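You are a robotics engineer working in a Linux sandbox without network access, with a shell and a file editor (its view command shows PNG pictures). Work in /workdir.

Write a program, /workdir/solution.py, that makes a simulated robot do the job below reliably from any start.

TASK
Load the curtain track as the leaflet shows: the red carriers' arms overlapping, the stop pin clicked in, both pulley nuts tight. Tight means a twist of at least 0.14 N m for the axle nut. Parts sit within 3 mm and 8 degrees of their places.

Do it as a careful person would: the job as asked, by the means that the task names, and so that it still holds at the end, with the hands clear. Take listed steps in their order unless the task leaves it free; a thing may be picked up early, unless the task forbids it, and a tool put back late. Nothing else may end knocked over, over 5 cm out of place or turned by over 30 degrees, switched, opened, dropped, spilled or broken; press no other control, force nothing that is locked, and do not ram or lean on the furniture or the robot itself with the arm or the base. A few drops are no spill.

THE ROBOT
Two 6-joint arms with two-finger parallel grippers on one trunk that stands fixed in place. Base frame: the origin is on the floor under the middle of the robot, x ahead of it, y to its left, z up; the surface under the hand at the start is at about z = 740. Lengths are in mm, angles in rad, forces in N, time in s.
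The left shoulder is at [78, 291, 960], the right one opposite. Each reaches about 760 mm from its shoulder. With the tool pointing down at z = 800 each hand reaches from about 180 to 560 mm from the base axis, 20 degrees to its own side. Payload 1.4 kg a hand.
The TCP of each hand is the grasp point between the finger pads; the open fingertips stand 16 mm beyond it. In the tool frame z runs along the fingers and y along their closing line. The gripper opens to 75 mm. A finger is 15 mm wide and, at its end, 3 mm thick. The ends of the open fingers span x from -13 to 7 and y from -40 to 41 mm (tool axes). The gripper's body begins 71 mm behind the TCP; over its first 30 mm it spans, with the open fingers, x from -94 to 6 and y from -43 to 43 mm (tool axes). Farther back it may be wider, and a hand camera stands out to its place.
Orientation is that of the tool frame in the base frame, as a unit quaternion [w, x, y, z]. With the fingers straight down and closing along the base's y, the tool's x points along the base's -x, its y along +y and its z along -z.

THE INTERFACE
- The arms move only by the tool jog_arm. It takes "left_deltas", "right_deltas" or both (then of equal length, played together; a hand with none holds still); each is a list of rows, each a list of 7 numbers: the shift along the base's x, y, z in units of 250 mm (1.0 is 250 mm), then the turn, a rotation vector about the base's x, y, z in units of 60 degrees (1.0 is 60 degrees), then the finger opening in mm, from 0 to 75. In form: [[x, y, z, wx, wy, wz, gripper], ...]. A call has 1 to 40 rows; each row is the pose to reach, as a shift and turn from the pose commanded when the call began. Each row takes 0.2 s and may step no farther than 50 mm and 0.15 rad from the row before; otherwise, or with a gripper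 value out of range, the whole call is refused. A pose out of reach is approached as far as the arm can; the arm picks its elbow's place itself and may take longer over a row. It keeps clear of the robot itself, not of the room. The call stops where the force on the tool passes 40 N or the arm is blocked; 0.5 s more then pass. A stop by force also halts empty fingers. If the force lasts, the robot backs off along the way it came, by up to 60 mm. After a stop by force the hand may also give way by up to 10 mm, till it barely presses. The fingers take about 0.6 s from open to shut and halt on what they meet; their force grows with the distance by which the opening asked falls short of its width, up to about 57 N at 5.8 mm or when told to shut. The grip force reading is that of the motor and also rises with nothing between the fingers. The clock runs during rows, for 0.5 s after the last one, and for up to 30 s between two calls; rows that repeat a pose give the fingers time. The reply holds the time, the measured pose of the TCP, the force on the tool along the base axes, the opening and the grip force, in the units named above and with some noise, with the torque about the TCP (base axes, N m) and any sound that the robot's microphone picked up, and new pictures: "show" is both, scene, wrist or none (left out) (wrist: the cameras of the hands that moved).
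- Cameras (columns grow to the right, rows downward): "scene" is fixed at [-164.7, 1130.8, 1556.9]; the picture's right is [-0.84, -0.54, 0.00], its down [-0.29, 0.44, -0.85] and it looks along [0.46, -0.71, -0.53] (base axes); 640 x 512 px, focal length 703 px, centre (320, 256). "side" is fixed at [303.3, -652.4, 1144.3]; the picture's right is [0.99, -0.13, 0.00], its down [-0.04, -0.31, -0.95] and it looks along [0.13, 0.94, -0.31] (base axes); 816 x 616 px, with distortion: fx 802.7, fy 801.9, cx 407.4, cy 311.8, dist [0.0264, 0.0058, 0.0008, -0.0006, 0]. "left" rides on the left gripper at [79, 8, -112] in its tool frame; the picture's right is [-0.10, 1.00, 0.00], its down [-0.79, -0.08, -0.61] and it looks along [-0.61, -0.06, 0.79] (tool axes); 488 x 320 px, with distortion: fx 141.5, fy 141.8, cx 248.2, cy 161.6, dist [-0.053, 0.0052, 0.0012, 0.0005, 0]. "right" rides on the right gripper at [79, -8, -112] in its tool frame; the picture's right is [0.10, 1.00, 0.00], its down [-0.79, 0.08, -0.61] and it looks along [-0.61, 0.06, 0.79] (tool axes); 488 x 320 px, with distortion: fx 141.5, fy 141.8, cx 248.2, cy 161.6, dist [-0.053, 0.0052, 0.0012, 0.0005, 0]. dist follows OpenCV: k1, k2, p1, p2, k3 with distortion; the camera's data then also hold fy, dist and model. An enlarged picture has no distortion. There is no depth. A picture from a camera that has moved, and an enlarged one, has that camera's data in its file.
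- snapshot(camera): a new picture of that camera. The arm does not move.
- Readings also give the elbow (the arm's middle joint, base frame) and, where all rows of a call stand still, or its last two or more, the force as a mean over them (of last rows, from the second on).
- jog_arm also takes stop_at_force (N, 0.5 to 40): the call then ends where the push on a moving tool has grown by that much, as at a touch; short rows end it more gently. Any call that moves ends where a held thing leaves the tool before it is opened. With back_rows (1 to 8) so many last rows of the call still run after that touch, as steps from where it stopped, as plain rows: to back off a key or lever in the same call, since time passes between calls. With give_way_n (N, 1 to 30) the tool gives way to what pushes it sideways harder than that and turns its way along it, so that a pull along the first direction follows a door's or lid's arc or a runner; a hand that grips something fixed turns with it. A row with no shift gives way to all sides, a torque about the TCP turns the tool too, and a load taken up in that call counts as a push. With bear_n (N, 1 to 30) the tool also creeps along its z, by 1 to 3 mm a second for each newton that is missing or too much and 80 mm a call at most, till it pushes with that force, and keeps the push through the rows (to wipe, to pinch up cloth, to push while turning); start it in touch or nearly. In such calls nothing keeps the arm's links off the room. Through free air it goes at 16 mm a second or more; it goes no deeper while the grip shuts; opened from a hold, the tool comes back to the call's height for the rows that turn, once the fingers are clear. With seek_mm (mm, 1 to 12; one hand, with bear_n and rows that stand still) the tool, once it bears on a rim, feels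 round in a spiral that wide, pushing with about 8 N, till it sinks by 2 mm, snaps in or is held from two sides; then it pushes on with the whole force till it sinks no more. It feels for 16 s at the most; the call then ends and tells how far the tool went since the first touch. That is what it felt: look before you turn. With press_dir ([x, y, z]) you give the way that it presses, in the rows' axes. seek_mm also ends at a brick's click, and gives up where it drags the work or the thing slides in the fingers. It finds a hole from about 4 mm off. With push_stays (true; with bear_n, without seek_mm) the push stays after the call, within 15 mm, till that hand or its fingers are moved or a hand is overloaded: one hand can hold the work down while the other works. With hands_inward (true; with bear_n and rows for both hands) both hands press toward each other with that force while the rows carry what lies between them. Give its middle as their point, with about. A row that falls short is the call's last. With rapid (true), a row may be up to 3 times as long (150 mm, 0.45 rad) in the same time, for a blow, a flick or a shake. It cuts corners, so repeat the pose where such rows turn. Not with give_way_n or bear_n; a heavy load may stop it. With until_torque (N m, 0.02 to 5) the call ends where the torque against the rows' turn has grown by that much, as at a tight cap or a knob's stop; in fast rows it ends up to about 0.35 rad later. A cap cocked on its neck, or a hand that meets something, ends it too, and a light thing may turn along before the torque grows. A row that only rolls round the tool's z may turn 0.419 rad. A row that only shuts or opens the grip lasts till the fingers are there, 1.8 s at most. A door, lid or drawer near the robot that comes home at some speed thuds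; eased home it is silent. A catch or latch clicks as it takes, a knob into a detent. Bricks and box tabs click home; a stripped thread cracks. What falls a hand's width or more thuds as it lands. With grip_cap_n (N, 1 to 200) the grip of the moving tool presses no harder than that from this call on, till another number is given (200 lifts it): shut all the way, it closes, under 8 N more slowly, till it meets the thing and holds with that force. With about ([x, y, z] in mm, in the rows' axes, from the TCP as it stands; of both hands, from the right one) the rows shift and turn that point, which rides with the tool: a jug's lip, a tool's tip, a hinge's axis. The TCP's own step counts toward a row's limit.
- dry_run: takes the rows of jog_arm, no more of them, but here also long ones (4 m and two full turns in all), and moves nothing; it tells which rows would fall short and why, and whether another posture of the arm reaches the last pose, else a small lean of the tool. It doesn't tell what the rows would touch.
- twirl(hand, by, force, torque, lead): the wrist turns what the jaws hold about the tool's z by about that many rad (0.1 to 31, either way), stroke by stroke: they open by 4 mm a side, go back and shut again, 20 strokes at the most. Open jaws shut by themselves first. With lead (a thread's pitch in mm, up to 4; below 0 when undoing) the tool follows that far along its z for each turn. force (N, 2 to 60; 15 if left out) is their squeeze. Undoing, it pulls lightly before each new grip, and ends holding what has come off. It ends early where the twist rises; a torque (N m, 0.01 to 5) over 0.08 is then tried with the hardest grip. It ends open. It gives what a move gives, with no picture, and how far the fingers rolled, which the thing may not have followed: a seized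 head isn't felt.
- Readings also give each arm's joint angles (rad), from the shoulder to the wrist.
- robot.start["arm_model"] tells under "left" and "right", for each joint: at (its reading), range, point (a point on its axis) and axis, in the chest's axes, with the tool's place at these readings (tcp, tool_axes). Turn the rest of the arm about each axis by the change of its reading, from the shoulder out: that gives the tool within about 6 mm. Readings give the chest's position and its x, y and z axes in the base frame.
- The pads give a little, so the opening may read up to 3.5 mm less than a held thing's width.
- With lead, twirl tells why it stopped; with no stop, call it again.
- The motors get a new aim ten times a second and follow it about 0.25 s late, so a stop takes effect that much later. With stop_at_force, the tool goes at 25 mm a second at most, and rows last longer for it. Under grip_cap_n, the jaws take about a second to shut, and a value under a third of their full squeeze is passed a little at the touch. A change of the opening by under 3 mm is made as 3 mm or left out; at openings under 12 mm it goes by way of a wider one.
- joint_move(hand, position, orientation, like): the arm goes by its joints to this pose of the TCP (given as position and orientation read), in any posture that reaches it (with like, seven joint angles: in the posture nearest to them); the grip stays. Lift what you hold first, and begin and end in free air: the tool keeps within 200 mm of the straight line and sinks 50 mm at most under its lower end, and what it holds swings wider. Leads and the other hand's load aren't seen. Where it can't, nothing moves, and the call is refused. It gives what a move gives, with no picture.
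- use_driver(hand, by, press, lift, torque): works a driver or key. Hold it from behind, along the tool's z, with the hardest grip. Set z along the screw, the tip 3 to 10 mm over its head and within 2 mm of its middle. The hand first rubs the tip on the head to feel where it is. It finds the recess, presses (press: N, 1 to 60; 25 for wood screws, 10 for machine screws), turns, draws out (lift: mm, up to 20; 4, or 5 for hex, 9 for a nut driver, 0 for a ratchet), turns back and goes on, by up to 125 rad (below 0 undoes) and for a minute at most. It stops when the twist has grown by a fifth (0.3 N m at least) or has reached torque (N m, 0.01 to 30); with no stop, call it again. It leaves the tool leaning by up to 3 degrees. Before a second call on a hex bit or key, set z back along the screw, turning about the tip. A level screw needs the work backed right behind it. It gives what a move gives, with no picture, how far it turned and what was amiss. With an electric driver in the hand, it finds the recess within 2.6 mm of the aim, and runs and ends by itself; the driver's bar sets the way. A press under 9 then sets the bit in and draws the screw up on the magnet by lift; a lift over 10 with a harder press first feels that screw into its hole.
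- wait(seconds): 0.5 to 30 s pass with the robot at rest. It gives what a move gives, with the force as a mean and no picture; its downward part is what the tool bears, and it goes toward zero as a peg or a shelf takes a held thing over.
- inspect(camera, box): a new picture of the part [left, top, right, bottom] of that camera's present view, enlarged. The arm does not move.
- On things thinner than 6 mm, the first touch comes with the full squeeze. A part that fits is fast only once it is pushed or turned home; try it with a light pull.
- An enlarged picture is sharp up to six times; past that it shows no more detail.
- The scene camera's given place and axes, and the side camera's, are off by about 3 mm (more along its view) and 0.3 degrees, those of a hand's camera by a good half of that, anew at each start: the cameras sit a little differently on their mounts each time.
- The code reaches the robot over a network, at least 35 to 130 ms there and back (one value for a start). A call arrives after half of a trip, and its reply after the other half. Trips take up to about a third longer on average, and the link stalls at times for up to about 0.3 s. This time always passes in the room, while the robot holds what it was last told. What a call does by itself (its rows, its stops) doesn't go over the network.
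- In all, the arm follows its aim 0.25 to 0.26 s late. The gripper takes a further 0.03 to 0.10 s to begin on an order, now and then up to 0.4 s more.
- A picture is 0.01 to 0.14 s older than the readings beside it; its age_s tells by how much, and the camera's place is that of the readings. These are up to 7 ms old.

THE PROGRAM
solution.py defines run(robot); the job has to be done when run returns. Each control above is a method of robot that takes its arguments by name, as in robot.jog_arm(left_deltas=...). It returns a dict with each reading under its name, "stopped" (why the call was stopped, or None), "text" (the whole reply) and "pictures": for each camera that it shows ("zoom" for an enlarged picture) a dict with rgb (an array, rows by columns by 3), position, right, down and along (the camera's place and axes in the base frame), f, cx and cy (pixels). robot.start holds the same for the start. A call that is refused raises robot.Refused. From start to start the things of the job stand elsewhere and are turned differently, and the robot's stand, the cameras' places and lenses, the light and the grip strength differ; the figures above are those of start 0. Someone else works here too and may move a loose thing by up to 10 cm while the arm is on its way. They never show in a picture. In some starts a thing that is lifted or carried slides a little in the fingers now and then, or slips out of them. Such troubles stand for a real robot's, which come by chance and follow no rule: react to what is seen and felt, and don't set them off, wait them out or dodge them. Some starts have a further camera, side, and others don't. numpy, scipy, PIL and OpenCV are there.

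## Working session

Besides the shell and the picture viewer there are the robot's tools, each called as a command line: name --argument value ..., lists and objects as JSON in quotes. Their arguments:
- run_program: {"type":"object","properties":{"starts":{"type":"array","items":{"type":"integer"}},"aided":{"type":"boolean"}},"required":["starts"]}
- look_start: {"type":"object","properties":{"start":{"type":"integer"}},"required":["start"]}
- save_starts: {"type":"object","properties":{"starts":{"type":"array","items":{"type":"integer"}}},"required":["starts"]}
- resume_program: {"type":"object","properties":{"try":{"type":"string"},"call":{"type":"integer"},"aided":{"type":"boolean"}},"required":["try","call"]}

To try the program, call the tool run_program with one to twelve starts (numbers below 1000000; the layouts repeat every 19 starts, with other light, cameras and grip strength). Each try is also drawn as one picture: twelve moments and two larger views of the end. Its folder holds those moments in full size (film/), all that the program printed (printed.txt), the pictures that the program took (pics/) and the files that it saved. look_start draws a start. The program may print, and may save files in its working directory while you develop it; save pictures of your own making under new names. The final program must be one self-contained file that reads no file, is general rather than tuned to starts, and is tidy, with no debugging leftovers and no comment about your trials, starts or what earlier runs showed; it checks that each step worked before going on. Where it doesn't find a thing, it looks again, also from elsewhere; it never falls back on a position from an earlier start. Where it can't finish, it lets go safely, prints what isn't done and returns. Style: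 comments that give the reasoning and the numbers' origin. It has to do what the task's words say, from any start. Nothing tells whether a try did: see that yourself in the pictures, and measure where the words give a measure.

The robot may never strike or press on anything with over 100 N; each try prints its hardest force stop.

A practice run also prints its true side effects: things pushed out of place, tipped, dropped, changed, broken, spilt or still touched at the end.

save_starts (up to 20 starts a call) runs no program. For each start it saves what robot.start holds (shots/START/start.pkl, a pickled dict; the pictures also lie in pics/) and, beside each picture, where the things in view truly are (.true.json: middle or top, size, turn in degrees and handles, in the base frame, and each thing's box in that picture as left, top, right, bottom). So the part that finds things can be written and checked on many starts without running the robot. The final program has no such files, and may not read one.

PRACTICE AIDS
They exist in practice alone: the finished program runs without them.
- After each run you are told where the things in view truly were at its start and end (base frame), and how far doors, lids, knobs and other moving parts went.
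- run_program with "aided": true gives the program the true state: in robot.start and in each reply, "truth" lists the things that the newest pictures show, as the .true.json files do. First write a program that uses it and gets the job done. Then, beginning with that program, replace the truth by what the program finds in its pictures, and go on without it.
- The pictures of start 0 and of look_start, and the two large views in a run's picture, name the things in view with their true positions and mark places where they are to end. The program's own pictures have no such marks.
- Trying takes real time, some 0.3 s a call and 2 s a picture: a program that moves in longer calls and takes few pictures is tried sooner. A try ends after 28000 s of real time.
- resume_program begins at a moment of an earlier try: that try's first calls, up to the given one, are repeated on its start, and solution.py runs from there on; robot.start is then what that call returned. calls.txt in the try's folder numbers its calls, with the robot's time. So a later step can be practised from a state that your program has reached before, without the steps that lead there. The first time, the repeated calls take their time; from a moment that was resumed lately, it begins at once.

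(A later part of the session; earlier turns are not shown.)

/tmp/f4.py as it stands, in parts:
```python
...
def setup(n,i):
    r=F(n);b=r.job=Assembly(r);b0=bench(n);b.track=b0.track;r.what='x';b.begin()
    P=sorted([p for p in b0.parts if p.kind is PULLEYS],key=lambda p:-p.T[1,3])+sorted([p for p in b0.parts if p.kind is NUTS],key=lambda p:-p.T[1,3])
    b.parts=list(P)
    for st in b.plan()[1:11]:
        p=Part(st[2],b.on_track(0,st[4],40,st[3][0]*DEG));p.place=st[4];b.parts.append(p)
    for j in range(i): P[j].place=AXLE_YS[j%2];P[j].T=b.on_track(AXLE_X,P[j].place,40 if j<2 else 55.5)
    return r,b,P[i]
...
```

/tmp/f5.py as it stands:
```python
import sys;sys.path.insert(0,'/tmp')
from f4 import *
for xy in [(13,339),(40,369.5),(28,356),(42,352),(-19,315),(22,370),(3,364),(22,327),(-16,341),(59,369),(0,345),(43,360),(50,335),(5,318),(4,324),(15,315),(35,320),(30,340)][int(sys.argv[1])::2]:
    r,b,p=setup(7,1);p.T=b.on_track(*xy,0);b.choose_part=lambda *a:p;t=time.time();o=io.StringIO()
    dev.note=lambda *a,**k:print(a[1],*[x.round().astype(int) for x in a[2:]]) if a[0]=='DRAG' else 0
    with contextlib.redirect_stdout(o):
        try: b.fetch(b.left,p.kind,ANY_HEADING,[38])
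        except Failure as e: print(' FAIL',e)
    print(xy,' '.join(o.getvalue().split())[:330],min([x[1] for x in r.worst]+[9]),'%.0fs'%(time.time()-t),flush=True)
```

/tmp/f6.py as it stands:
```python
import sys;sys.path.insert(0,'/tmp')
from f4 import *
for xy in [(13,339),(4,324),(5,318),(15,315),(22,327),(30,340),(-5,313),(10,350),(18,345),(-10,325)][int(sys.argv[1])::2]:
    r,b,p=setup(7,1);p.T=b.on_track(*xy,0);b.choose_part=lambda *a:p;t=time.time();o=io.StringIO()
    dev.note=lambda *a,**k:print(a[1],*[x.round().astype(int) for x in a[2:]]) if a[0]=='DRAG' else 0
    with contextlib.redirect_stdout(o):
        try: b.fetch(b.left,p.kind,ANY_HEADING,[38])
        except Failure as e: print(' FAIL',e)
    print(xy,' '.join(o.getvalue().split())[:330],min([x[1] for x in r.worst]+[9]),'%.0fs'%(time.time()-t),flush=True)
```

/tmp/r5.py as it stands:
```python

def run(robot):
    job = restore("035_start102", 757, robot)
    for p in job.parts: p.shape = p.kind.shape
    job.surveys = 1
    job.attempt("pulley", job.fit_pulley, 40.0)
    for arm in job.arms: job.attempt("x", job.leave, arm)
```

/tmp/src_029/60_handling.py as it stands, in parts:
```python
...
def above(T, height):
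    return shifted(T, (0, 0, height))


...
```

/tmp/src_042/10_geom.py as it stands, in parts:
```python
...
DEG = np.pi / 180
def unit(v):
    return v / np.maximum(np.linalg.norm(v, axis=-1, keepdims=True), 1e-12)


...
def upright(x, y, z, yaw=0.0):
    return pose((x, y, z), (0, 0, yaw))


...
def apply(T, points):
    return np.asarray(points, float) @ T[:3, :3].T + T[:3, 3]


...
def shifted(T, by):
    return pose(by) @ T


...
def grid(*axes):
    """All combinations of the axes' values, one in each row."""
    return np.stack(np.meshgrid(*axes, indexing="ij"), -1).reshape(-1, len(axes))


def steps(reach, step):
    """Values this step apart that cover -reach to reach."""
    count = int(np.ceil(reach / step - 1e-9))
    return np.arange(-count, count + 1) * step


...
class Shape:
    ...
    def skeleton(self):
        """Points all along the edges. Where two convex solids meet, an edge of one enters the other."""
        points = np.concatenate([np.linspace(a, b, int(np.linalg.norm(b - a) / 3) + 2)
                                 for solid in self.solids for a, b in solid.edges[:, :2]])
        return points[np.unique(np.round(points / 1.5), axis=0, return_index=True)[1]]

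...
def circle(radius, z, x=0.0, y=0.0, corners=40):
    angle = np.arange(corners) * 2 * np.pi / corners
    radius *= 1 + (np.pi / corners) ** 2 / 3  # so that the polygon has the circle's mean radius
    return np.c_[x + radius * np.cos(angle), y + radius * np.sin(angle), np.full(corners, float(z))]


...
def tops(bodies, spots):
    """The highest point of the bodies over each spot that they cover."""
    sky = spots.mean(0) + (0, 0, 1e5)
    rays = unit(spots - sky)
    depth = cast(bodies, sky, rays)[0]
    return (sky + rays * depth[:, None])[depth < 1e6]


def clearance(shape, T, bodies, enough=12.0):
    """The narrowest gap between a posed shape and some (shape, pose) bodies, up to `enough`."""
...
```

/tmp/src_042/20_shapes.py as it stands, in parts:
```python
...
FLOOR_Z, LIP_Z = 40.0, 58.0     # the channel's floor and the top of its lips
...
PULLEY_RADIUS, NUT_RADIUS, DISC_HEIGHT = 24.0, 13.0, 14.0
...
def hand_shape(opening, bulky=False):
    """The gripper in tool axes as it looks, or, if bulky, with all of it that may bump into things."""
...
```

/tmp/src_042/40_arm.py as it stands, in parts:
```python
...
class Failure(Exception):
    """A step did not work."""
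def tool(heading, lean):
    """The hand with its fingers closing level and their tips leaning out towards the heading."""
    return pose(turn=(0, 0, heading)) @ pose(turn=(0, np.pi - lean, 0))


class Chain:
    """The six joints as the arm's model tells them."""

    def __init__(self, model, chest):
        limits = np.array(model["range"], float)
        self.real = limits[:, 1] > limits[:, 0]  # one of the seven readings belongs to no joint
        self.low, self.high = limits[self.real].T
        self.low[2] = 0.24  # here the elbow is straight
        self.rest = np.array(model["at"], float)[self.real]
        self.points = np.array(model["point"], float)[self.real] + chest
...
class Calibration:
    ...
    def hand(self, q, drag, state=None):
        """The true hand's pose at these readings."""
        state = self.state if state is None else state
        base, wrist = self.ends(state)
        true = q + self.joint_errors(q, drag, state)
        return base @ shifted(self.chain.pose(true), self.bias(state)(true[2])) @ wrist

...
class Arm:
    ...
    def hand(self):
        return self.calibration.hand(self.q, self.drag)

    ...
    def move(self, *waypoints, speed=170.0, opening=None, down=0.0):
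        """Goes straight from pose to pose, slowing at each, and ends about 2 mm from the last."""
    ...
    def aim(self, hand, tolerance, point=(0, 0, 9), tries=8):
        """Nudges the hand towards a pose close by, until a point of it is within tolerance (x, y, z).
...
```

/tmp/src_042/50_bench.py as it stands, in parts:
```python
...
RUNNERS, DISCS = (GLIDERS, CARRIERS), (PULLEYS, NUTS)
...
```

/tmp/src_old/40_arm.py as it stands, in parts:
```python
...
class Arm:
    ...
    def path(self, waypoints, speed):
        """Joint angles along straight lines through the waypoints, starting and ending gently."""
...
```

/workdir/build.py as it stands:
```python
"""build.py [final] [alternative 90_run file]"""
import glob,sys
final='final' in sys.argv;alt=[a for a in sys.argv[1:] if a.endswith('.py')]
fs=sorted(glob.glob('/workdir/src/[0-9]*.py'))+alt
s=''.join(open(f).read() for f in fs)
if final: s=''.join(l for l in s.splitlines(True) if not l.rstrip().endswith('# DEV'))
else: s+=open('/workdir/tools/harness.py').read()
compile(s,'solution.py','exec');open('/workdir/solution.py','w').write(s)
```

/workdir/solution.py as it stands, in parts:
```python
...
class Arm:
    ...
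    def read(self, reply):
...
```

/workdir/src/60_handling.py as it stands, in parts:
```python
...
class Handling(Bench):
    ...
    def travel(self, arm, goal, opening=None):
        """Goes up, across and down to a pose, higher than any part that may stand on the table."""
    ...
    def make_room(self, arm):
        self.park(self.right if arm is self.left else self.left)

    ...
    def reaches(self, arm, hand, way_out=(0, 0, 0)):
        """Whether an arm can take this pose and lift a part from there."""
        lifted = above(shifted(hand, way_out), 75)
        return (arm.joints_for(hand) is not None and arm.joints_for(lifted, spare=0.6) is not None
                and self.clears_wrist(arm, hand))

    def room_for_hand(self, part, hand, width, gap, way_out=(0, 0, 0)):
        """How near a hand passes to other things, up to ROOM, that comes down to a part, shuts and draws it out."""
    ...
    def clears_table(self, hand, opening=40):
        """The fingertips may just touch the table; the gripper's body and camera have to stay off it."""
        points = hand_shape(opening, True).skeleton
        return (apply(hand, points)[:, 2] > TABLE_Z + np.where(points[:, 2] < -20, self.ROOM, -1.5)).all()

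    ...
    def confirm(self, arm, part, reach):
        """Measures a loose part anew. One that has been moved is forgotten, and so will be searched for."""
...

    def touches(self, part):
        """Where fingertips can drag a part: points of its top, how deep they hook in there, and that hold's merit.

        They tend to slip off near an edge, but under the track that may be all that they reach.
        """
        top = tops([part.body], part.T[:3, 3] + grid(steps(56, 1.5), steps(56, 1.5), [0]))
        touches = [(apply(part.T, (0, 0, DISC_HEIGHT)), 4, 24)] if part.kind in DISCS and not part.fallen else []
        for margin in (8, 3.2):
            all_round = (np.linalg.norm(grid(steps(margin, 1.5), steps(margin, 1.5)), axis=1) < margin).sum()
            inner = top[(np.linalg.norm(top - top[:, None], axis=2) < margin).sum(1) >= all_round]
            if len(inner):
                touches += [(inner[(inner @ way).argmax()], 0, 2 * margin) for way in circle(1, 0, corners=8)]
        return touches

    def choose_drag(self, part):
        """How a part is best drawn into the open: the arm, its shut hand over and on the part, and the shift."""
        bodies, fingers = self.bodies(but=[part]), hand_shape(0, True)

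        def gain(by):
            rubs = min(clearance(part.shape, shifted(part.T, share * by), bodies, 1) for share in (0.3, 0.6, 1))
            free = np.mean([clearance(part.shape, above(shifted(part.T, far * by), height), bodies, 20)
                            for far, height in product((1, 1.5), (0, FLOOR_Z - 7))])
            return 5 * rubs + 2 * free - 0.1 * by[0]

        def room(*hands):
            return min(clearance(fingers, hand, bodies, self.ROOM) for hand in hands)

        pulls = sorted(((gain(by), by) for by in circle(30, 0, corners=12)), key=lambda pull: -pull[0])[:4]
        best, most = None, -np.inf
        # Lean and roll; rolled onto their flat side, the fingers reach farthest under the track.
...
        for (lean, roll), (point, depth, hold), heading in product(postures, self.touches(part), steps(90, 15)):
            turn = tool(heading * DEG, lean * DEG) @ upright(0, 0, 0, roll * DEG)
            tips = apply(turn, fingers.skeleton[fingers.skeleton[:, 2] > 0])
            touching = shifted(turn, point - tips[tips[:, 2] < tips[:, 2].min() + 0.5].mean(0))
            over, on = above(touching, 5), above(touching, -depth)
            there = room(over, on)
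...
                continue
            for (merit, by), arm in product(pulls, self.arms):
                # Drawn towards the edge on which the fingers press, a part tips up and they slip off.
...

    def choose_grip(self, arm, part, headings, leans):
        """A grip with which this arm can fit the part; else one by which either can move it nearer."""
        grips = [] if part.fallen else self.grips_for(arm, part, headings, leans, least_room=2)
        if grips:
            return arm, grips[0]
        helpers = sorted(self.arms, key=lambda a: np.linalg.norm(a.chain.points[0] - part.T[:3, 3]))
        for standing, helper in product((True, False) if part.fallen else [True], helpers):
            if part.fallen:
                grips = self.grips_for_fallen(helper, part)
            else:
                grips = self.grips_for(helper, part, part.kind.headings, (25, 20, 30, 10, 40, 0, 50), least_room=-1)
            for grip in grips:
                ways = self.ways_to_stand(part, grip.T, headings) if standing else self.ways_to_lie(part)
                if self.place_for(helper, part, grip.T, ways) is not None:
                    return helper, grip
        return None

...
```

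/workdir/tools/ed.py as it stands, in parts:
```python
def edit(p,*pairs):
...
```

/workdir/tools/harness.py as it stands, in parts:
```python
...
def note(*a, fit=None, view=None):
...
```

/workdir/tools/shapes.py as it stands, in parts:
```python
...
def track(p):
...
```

run_program --starts '[214]'

```text
start 214: the program ran to its end; ended at 280 s after 226 calls; force stops 0; side effects: none; picture: runs/047_start214/film.png
truly, at the start (base frame, mm): curtain glider middle [413.0, 160.0, 767.0], turned -105.0 degrees; curtain glider middle [362.0, 52.0, 767.0], turned -93.0 degrees; curtain glider middle [535.0, 50.0, 767.0], turned -73.0 degrees; curtain glider middle [454.0, -145.0, 767.0], turned -110.0 degrees; master carrier middle [405.0, 241.0, 767.0], turned -66.0 degrees; master carrier middle [516.0, 256.0, 767.0], turned 63.0 degrees; curtain glider middle [490.0, 142.0, 767.0], turned -101.0 degrees; curtain glider middle [449.0, 69.0, 767.0], turned -78.0 degrees; curtain glider middle [588.0, -48.0, 767.0], turned -79.0 degrees; curtain glider middle [463.0, 17.0, 767.0], turned -95.0 degrees; cord pulley middle [519.0, 374.0, 747.0], turned -110.0 degrees; cord pulley middle [582.0, 515.0, 747.0], turned -72.0 degrees; stop pin middle [602.0, -130.0, 763.0], turned -90.0 degrees; axle nut middle [422.0, 394.0, 747.0], turned -155.0 degrees; axle nut middle [371.0, 454.0, 747.0], turned 148.0 degrees
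truly, at the end (base frame, mm): curtain glider middle [413.0, 160.0, 767.0], turned -105.0 degrees; curtain glider middle [362.0, 52.0, 767.0], turned -93.0 degrees; curtain glider middle [535.0, 50.0, 767.0], turned -73.0 degrees; curtain glider middle [454.0, -145.0, 767.0], turned -110.0 degrees; master carrier middle [405.0, 241.0, 767.0], turned -66.0 degrees; master carrier middle [516.0, 256.0, 767.0], turned 63.0 degrees; curtain glider middle [490.0, 142.0, 767.0], turned -101.0 degrees; curtain glider middle [449.0, 69.0, 767.0], turned -78.0 degrees; curtain glider middle [588.0, -48.0, 767.0], turned -79.0 degrees; curtain glider middle [463.0, 17.0, 767.0], turned -95.0 degrees; cord pulley middle [519.0, 374.0, 747.0], turned -110.0 degrees; cord pulley middle [510.0, 492.0, 747.0], turned -78.0 degrees; stop pin middle [602.0, -130.0, 763.0], turned -90.0 degrees; axle nut middle [422.0, 394.0, 747.0], turned -155.0 degrees; axle nut middle [371.0, 454.0, 747.0], turned 148.0 degrees
45 0 3 [  0 -20] press [-2. -0. -0.] end [  0. -14.  -0.] F [0.1 0.1 1.7] moved [  4. -11.] True
45 0 3 [-20   0] press [-1. -1. -1.] end [-18.  -1.  -1.] F [1.7 0.1 1.2] moved [-13.   1.] True
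45 0 3 [ 0 20] press [-2. -0. -1.] end [ 1. 15. -1.] F [-0.7 -1.8  2.1] moved [ 5. 14.] True
45 0 8 [  0 -20] press [-4. -1. -1.] end [  1. -16.  -1.] F [0.4 0.8 6. ] moved [ 2. -4.] True
45 0 8 [-20   0] press [-3. -2. -2.] end [-25.  -6. -15.] F [ 1.5 -0.2  4.8] moved [1. 1.] True
45 0 8 [  0 -20] press [-4. -0. -1.] end [-1. -6. -1.] F [0.8 2.9 6.3] moved [2. 1.] True
60 -90 3 [  0 -20] press [-0. -1. -1.] end [ -1. -14.  -1.] F [0.1 1.2 1.2] moved [ -0. -10.] True
60 -90 3 [-20   0] press [-1. -1. -2.] end [-20.  -2.  -2.] F [1.6 0.5 1.8] moved [-16.   0.] True
60 -90 3 [  0 -20] press [-2. -0. -1.] end [ -1. -16.  -2.] F [-0.3  0.4  1.9] moved [ -2. -15.] True
60 -90 8 [ 0 20] press [-0. -1. -2.] end [-0.  9. -3.] F [-1.  -1.8  6.1] moved [3. 7.] True
60 -90 8 [-20   0] press [-2. -0. -3.] end [-20.  -2.  -3.] F [2.2 0.2 4.7] moved [-16.  -4.] True
60 -90 8 [ 0 20] press [-1.  1. -3.] end [-0.  9. -3.] F [-0.4 -1.9  7.7] moved [4. 5.] True
60 -75 3 [ 0 20] press [-1.  1. -2.] end [ 1. 16. -1.] F [ 0.4 -0.8  2.9] moved [ 2. 13.] True
60 -75 3 [-20   0] press [-1.  1. -2.] end [-19.  -1.  -1.] F [0.1 0.8 1.4] moved [-16.  -3.] True
60 -75 3 [  0 -20] press [-1.  1. -2.] end [ -1. -17.  -2.] F [0.4 0.5 2.2] moved [  1. -16.] True
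60 -75 8 [ 0 20] press [-1. -1. -2.] end [-2.  7. -3.] F [-1.5 -1.6  8. ] moved [1. 5.] True
60 -75 8 [-20   0] press [-3. -0. -3.] end [-19.  -2.  -3.] F [1.6 0.1 4.6] moved [-15.  -2.] True
60 -75 8 [ 0 20] press [-2.  0. -2.] end [-2.  6. -3.] F [ 0.5 -2.   6.8] moved [3. 3.] True
60 -90 1.5 [ 0 20] press [-2.  1. -1.] end [ 1. 16. -1.] F [-1.7  0.   1.7] moved [ 1. 12.] True
60 -90 1.5 [-20   0] press [-2.  1. -1.] end [-19.  -1.  -1.] F [0.8 0.6 0.6] moved [-13.  -1.] True
60 -90 1.5 [  0 -20] press [-2.  1. -1.] end [ -1. -18.  -1.] F [ 0.4 -0.2 -0.3] moved [  1. -15.] True
60 -90 14 [ 0 20] press [-2. -2. -3.] end [-3.  1. -4.] F [-2.6 -2.8 16. ] moved [ 2. -1.] True
60 -90 14 [-20   0] press [-1. -0. -4.] end [-20.  -3.  -5.] F [2.8 0.5 9.1] moved [-14.  -2.] True
60 -90 14 [ 0 20] press [-3. -1. -2.] end [-4.  1. -4.] F [-2.2 -3.  14.8] moved [ 0. -1.] True
```

```bash
cd /workdir && python - <<'E'
import sys;sys.path.insert(0,'tools')
from ed import edit
edit('src/60_handling.py',
("    def touches(self, part):","    def choose_grip(",'''    def touches(self, part):
        """Where fingertips can drag a part: points of its top, how deep they hook in there, and that hold's merit.

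        Within 10 mm of an edge they tend to slip off, but under the track that may be all that they reach.
        """
        top = tops([part.body], part.T[:3, 3] + grid(steps(56, 1.5), steps(56, 1.5), [0]))
        touches = [(apply(part.T, (0, 0, DISC_HEIGHT)), 4, 40)] if part.kind in DISCS and not part.fallen else []
        for margin in (11, 7.6, 3.2):
            all_round = (np.linalg.norm(grid(steps(margin, 1.5), steps(margin, 1.5)), axis=1) < margin).sum()
            inner = top[(np.linalg.norm(top - top[:, None], axis=2) < margin).sum(1) >= all_round]
            if len(inner):
                touches += [(inner[(inner @ way).argmax()], 0, 3 * margin) for way in circle(1, 0, corners=8)]
        return touches

    def choose_drag(self, part):
        """How a part is best drawn into the open: the arm, its shut hand over and on the part, and the shift."""
        bodies, fingers = self.bodies(but=[part]), hand_shape(0, True)

        def gain(by):
            rubs = min(clearance(part.shape, shifted(part.T, share * by), bodies, 1) for share in (0.3, 0.6, 1))
            free = np.mean([clearance(part.shape, above(shifted(part.T, far * by), height), bodies, 20)
                            for far, height in product((1, 1.5), (0, FLOOR_Z - 7))])
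            return 5 * rubs + 2 * free - 0.1 * by[0]

        def room(*hands):
            return min(clearance(fingers, hand, bodies, self.ROOM) for hand in hands)

        def gets_away(hand):
            return self.room_for_hand(part, drawn_back(hand), 0, 0) > self.ROOM / 2

        pulls = sorted(((gain(by), by) for by in circle(30, 0, corners=12)), key=lambda pull: -pull[0])[:4]
        # Lean and roll; rolled onto their flat side, the fingers reach farthest under the track.
        postures = (45, 0), (25, 0), (60, 90), (60, -90)
        best, most = None, -np.inf
        for (point, depth, hold), (lean, roll), heading in product(self.touches(part), postures, steps(90, 15)):
            turn = tool(heading * DEG, lean * DEG) @ upright(0, 0, 0, roll * DEG)
            tips = apply(turn, fingers.skeleton[fingers.skeleton[:, 2] > 0])
            touching = shifted(turn, point - tips[tips[:, 2] < tips[:, 2].min() + 0.5].mean(0))
            over, on = above(touching, 3), above(touching, -depth)
            there = room(over, on)
            if there < 1 or not self.clears_table(on, 0) or clearance(fingers, over, [part.body]) < 0:
                continue
            for (merit, by), arm in product(pulls, self.arms):
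                merit += hold - abs(roll) / 20
                if merit + 2 * there > most and self.reaches(arm, on, by):
                    least = min(there, room(*(shifted(T, share * by) for T in (over, on) for share in (0.5, 1))))
                    if least >= 1 and merit + 2 * least > most and gets_away(over) and gets_away(shifted(over, by)):
                        best, most = (arm, over, on, by), merit + 2 * least
        if not best:
            self.parts.remove(part)  # it may have been seen wrongly, and so will be searched for anew
            raise Failure(f"no hand can get at the {part.kind.name} where it is")
        return best

    def drag(self, part):
        """Draws a part that cannot be gripped where it is along the table, with the fingertips lightly on it."""
        arm, over, on, by = self.choose_drag(part)
        note("DRAG", arm.side, apply(on, (0, 0, 15)) - part.T[:3, 3], on[:3, 2] * 10, on[:3, 0] * 10, by)  # DEV
        self.make_room(arm)
        self.travel(arm, above(drawn_back(over), 15), opening=0)
        believed = part.T
        self.confirm(arm, part, reach=14)
        over, on = (shifted(T, (part.T - believed)[:3, 3]) for T in (over, on))
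        arm.move(drawn_back(over), over, speed=20)
        arm.aim(over, (1.2, 1.2, 2))
        arm.move(on, speed=20, down=1.5)
        arm.move(shifted(on, by), speed=30, down=2)
        part.T = shifted(part.T, (arm.hand - on)[:3, 3] * (0.7, 0.7, 0))  # the tips slip a little
        off = above(arm.hand, (over - arm.hand)[2, 3] + 2)
        arm.move(off, drawn_back(off), above(drawn_back(off), 30), speed=40)
        self.confirm(arm, part, reach=25)

'''))
edit('src/40_arm.py',
('''class Chain:
''','''def drawn_back(hand):
    """A leaning hand moved level by 30 mm, away from where its fingers point."""
    return shifted(hand, -30 * unit(hand[:3, 2] * (1, 1, 0)))


class Chain:
'''))
E
python build.py; export OMP_NUM_THREADS=1; 
(timeout 570 python /tmp/f6.py 0 > /tmp/o0 & timeout 570 python /tmp/f6.py 1 > /tmp/o1; wait); cat /tmp/o0 /tmp/o1
```

```text
(13, 339) drag [590. 384.5] left [-15 0 16] [ 9 0 -5] [ 0 -10 0] [-27 15 0] -> [571.4 395.23] pass_on pulley [571.4 395.23] 0 -> [496.98 435.49] -0.2 46s
(5, 318) drag [582. 363.5] left [-10 -5 16] [ 9 0 -5] [ 0 -10 0] [ 0 31 0] -> [581.99 384.98] drag [581.99 384.98] left [-10 -5 16] [ 9 0 -5] [ 0 -10 0] [-27 15 0] -> [563.39 395.71] -0.2 98s
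(22, 327) drag [599. 372.5] FAIL no hand can get at the pulley where it is 9 25s
(-5, 313) drag [572. 358.5] left [-10 -5 16] [ 8 -2 -5] [ -3 -10 0] [-27 15 0] -> [553.4 369.23] drag [553.4 369.23] left [-9 3 18] [ 2 -7 -7] [-2 7 -7] [-27 15 0] -> [534.79 379.96] -0.2 124s
(18, 345) drag [595. 390.5] left [ 1 15 16] [ 6 -6 -5] [-7 -7 0] [15 27 0] -> [605.74 409.1 ] drag [605.74 409.1 ] left [-1 8 18] [ 5 -5 -7] [-5 5 -7] [ 0 31 0] -> [605.74 430.58] drag [605.74 430.58] left [ 4 -4 14] [ 5 -5 -7] [-5 5 -7] [-15 27 0] -> [595. 449.18] -3.5 118s
(4, 324) drag [581. 369.5] left [-9 7 16] [ 9 0 -5] [ 0 -10 0] [-27 15 0] -> [562.4 380.23] drag [562.4 380.23] left [-9 6 16] [ 7 -4 -5] [-5 -9 0] [-31 0 0] -> [540.92 380.22] -0.2 81s
(15, 315) drag [592. 360.5] left [-19 0 16] [ 9 0 -5] [ 0 -10 0] [ 0 31 0] -> [591.99 381.98] drag [591.99 381.98] left [-19 0 16] [ 9 0 -5] [ 0 -10 0] [-27 15 0] -> [573.39 392.71] pass_on pulley [573.39 392.71] 0 -> [496.98 435.49] -0.2 85s
(30, 340) drag [607. 385.5] left [10 12 16] [ 6 -6 -5] [-7 -7 0] [ 0 31 0] -> [607. 406.98] drag [607. 406.98] left [-1 8 18] [ 5 -5 -7] [-5 5 -7] [ 0 31 0] -> [607. 428.46] drag [607. 428.46] left [ 4 -4 14] [ 5 -5 -7] [-5 5 -7] [-15 27 0] -> [596.26 447.06] -4.2 109s
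(10, 350) drag [587. 395.5] left [-3 11 16] [ 6 -6 -5] [-7 -7 0] [ 0 31 0] -> [587. 416.98] drag [587. 416.98] left [11 7 18] [ 5 -5 -7] [-5 5 -7] [ 0 31 0] -> [587. 438.46] pass_on pulley [587. 438.46] 0 -> [496.98 435.49] -0.2 101s
(-10, 325) drag [567. 370.5] left [-10 -4 16] [ 7 -4 -5] [-5 -9 0] [-27 15 0] -> [548.4 381.23] -0.2 65s
```

```bash
cd /workdir && python build.py /tmp/r5.py && python -c "
import ast;ast.parse(open('solution.py').read())"
```

```text
(no output)
```

resume_program --try "035_start102" --call 757

```text
start 102: the program ran to its end; ended at 1072 s after 121 calls; force stops 0; side effects: none; picture: runs/048_start102/film.png
truly, at the start (base frame, mm): curtain glider middle [414.0, 141.0, 767.0], turned -109.0 degrees; curtain glider middle [367.0, 59.0, 767.0], turned -86.0 degrees; curtain glider middle [528.0, 19.0, 767.0], turned -118.0 degrees; curtain glider middle [466.0, -156.0, 767.0], turned -72.0 degrees; master carrier middle [533.0, 238.0, 767.0], turned -122.0 degrees; master carrier middle [430.0, 247.0, 767.0], turned 92.0 degrees; curtain glider middle [508.0, 158.0, 767.0], turned -67.0 degrees; curtain glider middle [419.0, 74.0, 767.0], turned -91.0 degrees; curtain glider middle [491.0, 74.0, 767.0], turned -66.0 degrees; curtain glider middle [564.0, -60.0, 767.0], turned -60.0 degrees; cord pulley middle [510.0, 388.0, 747.0], turned -82.0 degrees; cord pulley middle [497.0, 530.0, 747.0], turned -73.0 degrees; stop pin middle [602.0, -130.0, 763.0], turned -90.0 degrees; axle nut middle [424.0, 370.0, 747.0], turned -152.0 degrees; axle nut middle [400.0, 424.0, 747.0], turned 171.0 degrees
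truly, at the end (base frame, mm): curtain glider middle [577.0, 358.0, 808.0], turned -90.0 degrees; curtain glider middle [578.0, 178.0, 808.0], turned -91.0 degrees; curtain glider middle [577.0, 146.0, 808.0], turned -91.0 degrees; curtain glider middle [577.0, 84.0, 808.0], turned -91.0 degrees; master carrier middle [577.0, 247.0, 808.0], turned -90.0 degrees; master carrier middle [577.0, 227.0, 808.0], turned 90.0 degrees; curtain glider middle [576.0, 389.0, 808.0], turned -91.0 degrees; curtain glider middle [578.0, 297.0, 808.0], turned -90.0 degrees; curtain glider middle [577.0, 327.0, 808.0], turned -90.0 degrees; curtain glider middle [576.0, 115.0, 808.0], turned -91.0 degrees; cord pulley middle [629.0, 84.0, 788.0], turned -77.0 degrees; cord pulley middle [629.0, 375.0, 788.0], turned -100.0 degrees; stop pin middle [577.0, 66.0, 793.0], turned -33.0 degrees; axle nut middle [424.0, 370.0, 747.0], turned -152.0 degrees; axle nut middle [400.0, 424.0, 747.0], turned 171.0 degrees
```

```bash
cd /workdir && grep "DRAG" -A300 runs/048_start102/dev.txt | grep  "DRAG\|part\|move\|TAKE\|FAIL" | cut -c1-130 | head -50
```

```text
792 866s DRAG left [-17.5 -7.6 16.4] [8.7 0.0 -5.0] [-0.0 -10.0 -0.0] [-15.3 26.6 0.0] 
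793 901s   move 18 [1.5 -0.1 -0.5] [-1.3 -0.4 1.0] 
795 901s part [-1.4 -0.2 -0.4 0.0 0.3 4.0] 0.63 203 #12
796 906s   move 15 [0.9 1.9 1.4] [0.4 0.8 -0.4] 
798 908s   move 2 [-1.0 1.2 -0.8] [0.1 -0.2 2.7] 
799 910s   move 7 [-5.9 -3.2 -10.1] [-0.7 0.0 -0.5] 
800 913s   move 14 [1.0 -0.7 1.6] [0.3 0.3 -0.8] 
802 913s part [12.9 -18.0 -0.1 -0.0 0.0 1.0] 0.66 154 #14
802 913s DRAG left [-13.0 5.9 16.4] [8.7 0.0 -5.0] [-0.0 -10.0 -0.0] [-26.6 15.3 0.0] 
803 944s   move 3 [0.9 0.5 1.2] [0.2 -0.6 -0.3] 
804 946s   move 5 [0.5 2.0 -0.8] [-0.4 0.6 0.6] 
806 946s part [0.5 0.1 -0.4 0.0 0.3 -1.4] 0.68 221 #16
807 951s   move 14 [0.2 1.7 1.4] [-1.7 -0.4 -0.4] 
809 953s   move 3 [-1.0 1.1 -0.7] [-0.1 -0.3 1.5] 
810 955s   move 7 [-6.4 -2.4 -9.7] [-0.2 0.7 -0.9] 
811 958s   move 14 [0.8 -1.2 0.2] [1.5 -0.7 -1.8] 
813 958s part [12.9 -9.0 -0.0 0.0 0.1 -2.2] 0.78 163 #18
813 958s DRAG left [-10.0 -4.6 16.5] [8.7 0.0 -5.0] [-0.0 -10.0 -0.0] [-26.6 15.3 0.0] 
814 990s   move 3 [0.2 -0.3 0.9] [1.4 0.4 -0.4] 
815 991s   move 6 [-0.2 1.6 -0.5] [-0.9 -0.6 0.6] 
817 991s part [0.6 0.1 -0.2 0.0 0.1 1.8] 0.82 206 #20
818 996s   move 14 [-0.6 1.5 0.6] [-1.8 -1.0 -0.2] 
820 998s   move 3 [-1.6 0.3 -0.8] [0.2 1.1 2.0] 
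821 1000s   move 7 [-0.3 -2.7 -0.2] [1.0 -0.4 0.6] 
822 1004s   move 12 [0.5 -1.2 1.5] [0.3 0.5 -0.5] 
824 1004s part [-4.4 3.6 -0.1 0.0 0.1 -0.6] 0.83 167 #22
824 1004s TAKE left pulley [566.8 405.3 739.2] 5.32 4.57 16.00 5.80 
825 1011s   move 4 [0.6 0.3 2.5] [-0.5 -0.4 -1.0] 
826 1015s   move 19 [0.8 1.4 0.5] [-0.3 0.9 -0.5] 
828 1015s part [0.3 0.2 -0.1 -0.1 -0.0 1.0] 0.74 213 #24
829 1017s   move 2 [-0.0 0.9 0.3] [0.1 0.7 1.5] 
830 1019s   move 5 [0.5 1.2 0.9] [0.8 0.4 1.2] 
832 1019s part [-0.2 -0.0 0.0 -0.1 -0.1 0.3] 0.59 328 #26
834 1025s   move 7 [1.4 -1.1 0.5] [0.6 0.6 -0.2] 
835 1027s   move 6 [-1.0 -2.4 -0.9] [-0.1 -0.3 -1.7] 
838 1030s   move 3 [-1.6 -0.8 -1.0] [-0.6 -0.5 -1.0] 
839 1031s   move 5 [-1.0 -1.0 -0.7] [-0.6 0.1 1.4] 
840 1034s   move 11 [0.3 0.9 -1.3] [-2.3 1.6 0.2] 
841 1036s   move 4 [0.2 -0.4 -1.1] [0.4 -0.7 -0.6] 
842 1038s   move 7 [-0.0 -2.5 0.3] [0.7 -0.1 0.5] 
845 1041s   move 3 [-1.1 -1.4 0.5] [0.0 -0.6 0.8] 
852 1046s   move 4 [-1.5 -0.0 -0.8] [-0.6 1.0 0.7] 
867 1058s   move 4 [0.1 -1.3 0.6] [-1.8 0.7 -0.3] 
869 1061s   move 5 [-0.4 0.2 -3.1] [-0.2 0.3 -0.2] 
870 1063s   move 2 [-0.7 -0.9 -0.5] [-1.7 0.3 0.4] 
872 1063s part [-0.2 -0.4 -0.2 0.0 -0.1 -0.0] 0.78 59 #38
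875 1067s   move 3 [-1.5 0.4 -2.0] [-2.7 1.1 0.5] 
876 1071s   move 15 [0.1 -0.5 1.8] [0.6 0.5 0.3] 
```

```bash
cd /workdir && python build.py; export OMP_NUM_THREADS=1; cp /tmp/f5.py /tmp/f7.py; python - <<'E'
import re
s=open('/tmp/f7.py').read()
s=re.sub(r"for xy in \[.*?\]\[","for i,*xy in [(1,40,369.5),(1,42,352),(1,59,369),(1,-19,315),(2,0,330),(2,-5,310),(2,10,360),(2,45,362),(2,30,372),(2,0,350),(1,80,420),(2,90,440)][",s).replace("setup(7,1)","setup(7,i)").replace("print(xy,","print(i,xy,")
open('/tmp/f7.py','w').write(s)
E
(timeout 570 python /tmp/f7.py 0 > /tmp/o0 & timeout 570 python /tmp/f7.py 1 > /tmp/o1; wait); cat /tmp/o0 /tmp/o1
```

```text
1 [40, 369.5] drag [617. 415.] left [-1 8 18] [ 5 -5 -7] [-5 5 -7] [15 27 0] -> [627.74 433.6 ] pass_on pulley [627.74 433.6 ] 0 -> [496.98 435.49] 0.0 57s
1 [59, 369] drag [636. 414.5] left [14 4 18] [ 5 -5 -7] [-5 5 -7] [-15 27 0] -> [625.26 433.1 ] pass_on pulley [625.26 433.1 ] 0 -> [496.98 435.49] 0.0 55s
2 [0, 330] drag [577. 375.5] left [-3 3 16] [ 9 0 -5] [ 0 -10 0] [-27 15 0] -> [558.4 386.23] drag [558.4 386.23] left [ 0 1 16] [ 8 -2 -5] [ -3 -10 0] [-31 0 0] -> [536.92 386.22] -0.2 112s
2 [10, 360] drag [587. 405.5] left [ 0 0 16] [ 6 -6 -5] [-7 -7 0] [ 0 31 0] -> [587. 426.98] pass_on nut [587. 426.98] 0 -> [496.98 435.49] -0.2 66s
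2 [30, 372] drag [607. 417.5] left [ 4 -4 14] [ 5 -5 -7] [-5 5 -7] [-15 27 0] -> [596.26 436.1 ] -4.4 39s
1 [80, 420]  9 2s
1 [42, 352] drag [619. 397.5] left [ 9 9 16] [ 6 -6 -5] [-7 -7 0] [ 0 31 0] -> [619. 418.98] drag [619. 418.98] left [-6 5 18] [ 6 -4 -7] [-6 4 -7] [ 0 31 0] -> [619. 440.46] pass_on pulley [619. 440.46] 0 -> [496.98 435.49] -0.2 95s
1 [-19, 315] drag [558. 360.5] left [-7 -4 18] [ 7 0 -7] [-7 0 -7] [-27 15 0] -> [539.4 371.23] 0.0 65s
2 [-5, 310] drag [572. 355.5] left [ 0 1 16] [ 9 0 -5] [ 0 -10 0] [ 0 31 0] -> [571.99 376.98] drag [571.99 376.98] left [ 0 1 16] [ 9 0 -5] [ 0 -10 0] [-27 15 0] -> [553.39 387.71] -0.2 126s
2 [45, 362] drag [622. 407.5] left [ 3 -3 16] [ 6 -6 -5] [-7 -7 0] [ 0 31 0] -> [622. 428.98] pass_on nut [622. 428.98] 0 -> [496.98 435.49] -0.2 50s
2 [0, 350] drag [577. 395.5] left [-3 3 16] [ 9 0 -5] [ 0 -10 0] [-31 0 0] -> [555.52 395.49] pass_on nut [555.52 395.49] 0 -> [497. 385.5] -0.2 68s
2 [90, 440]  9 1s
```

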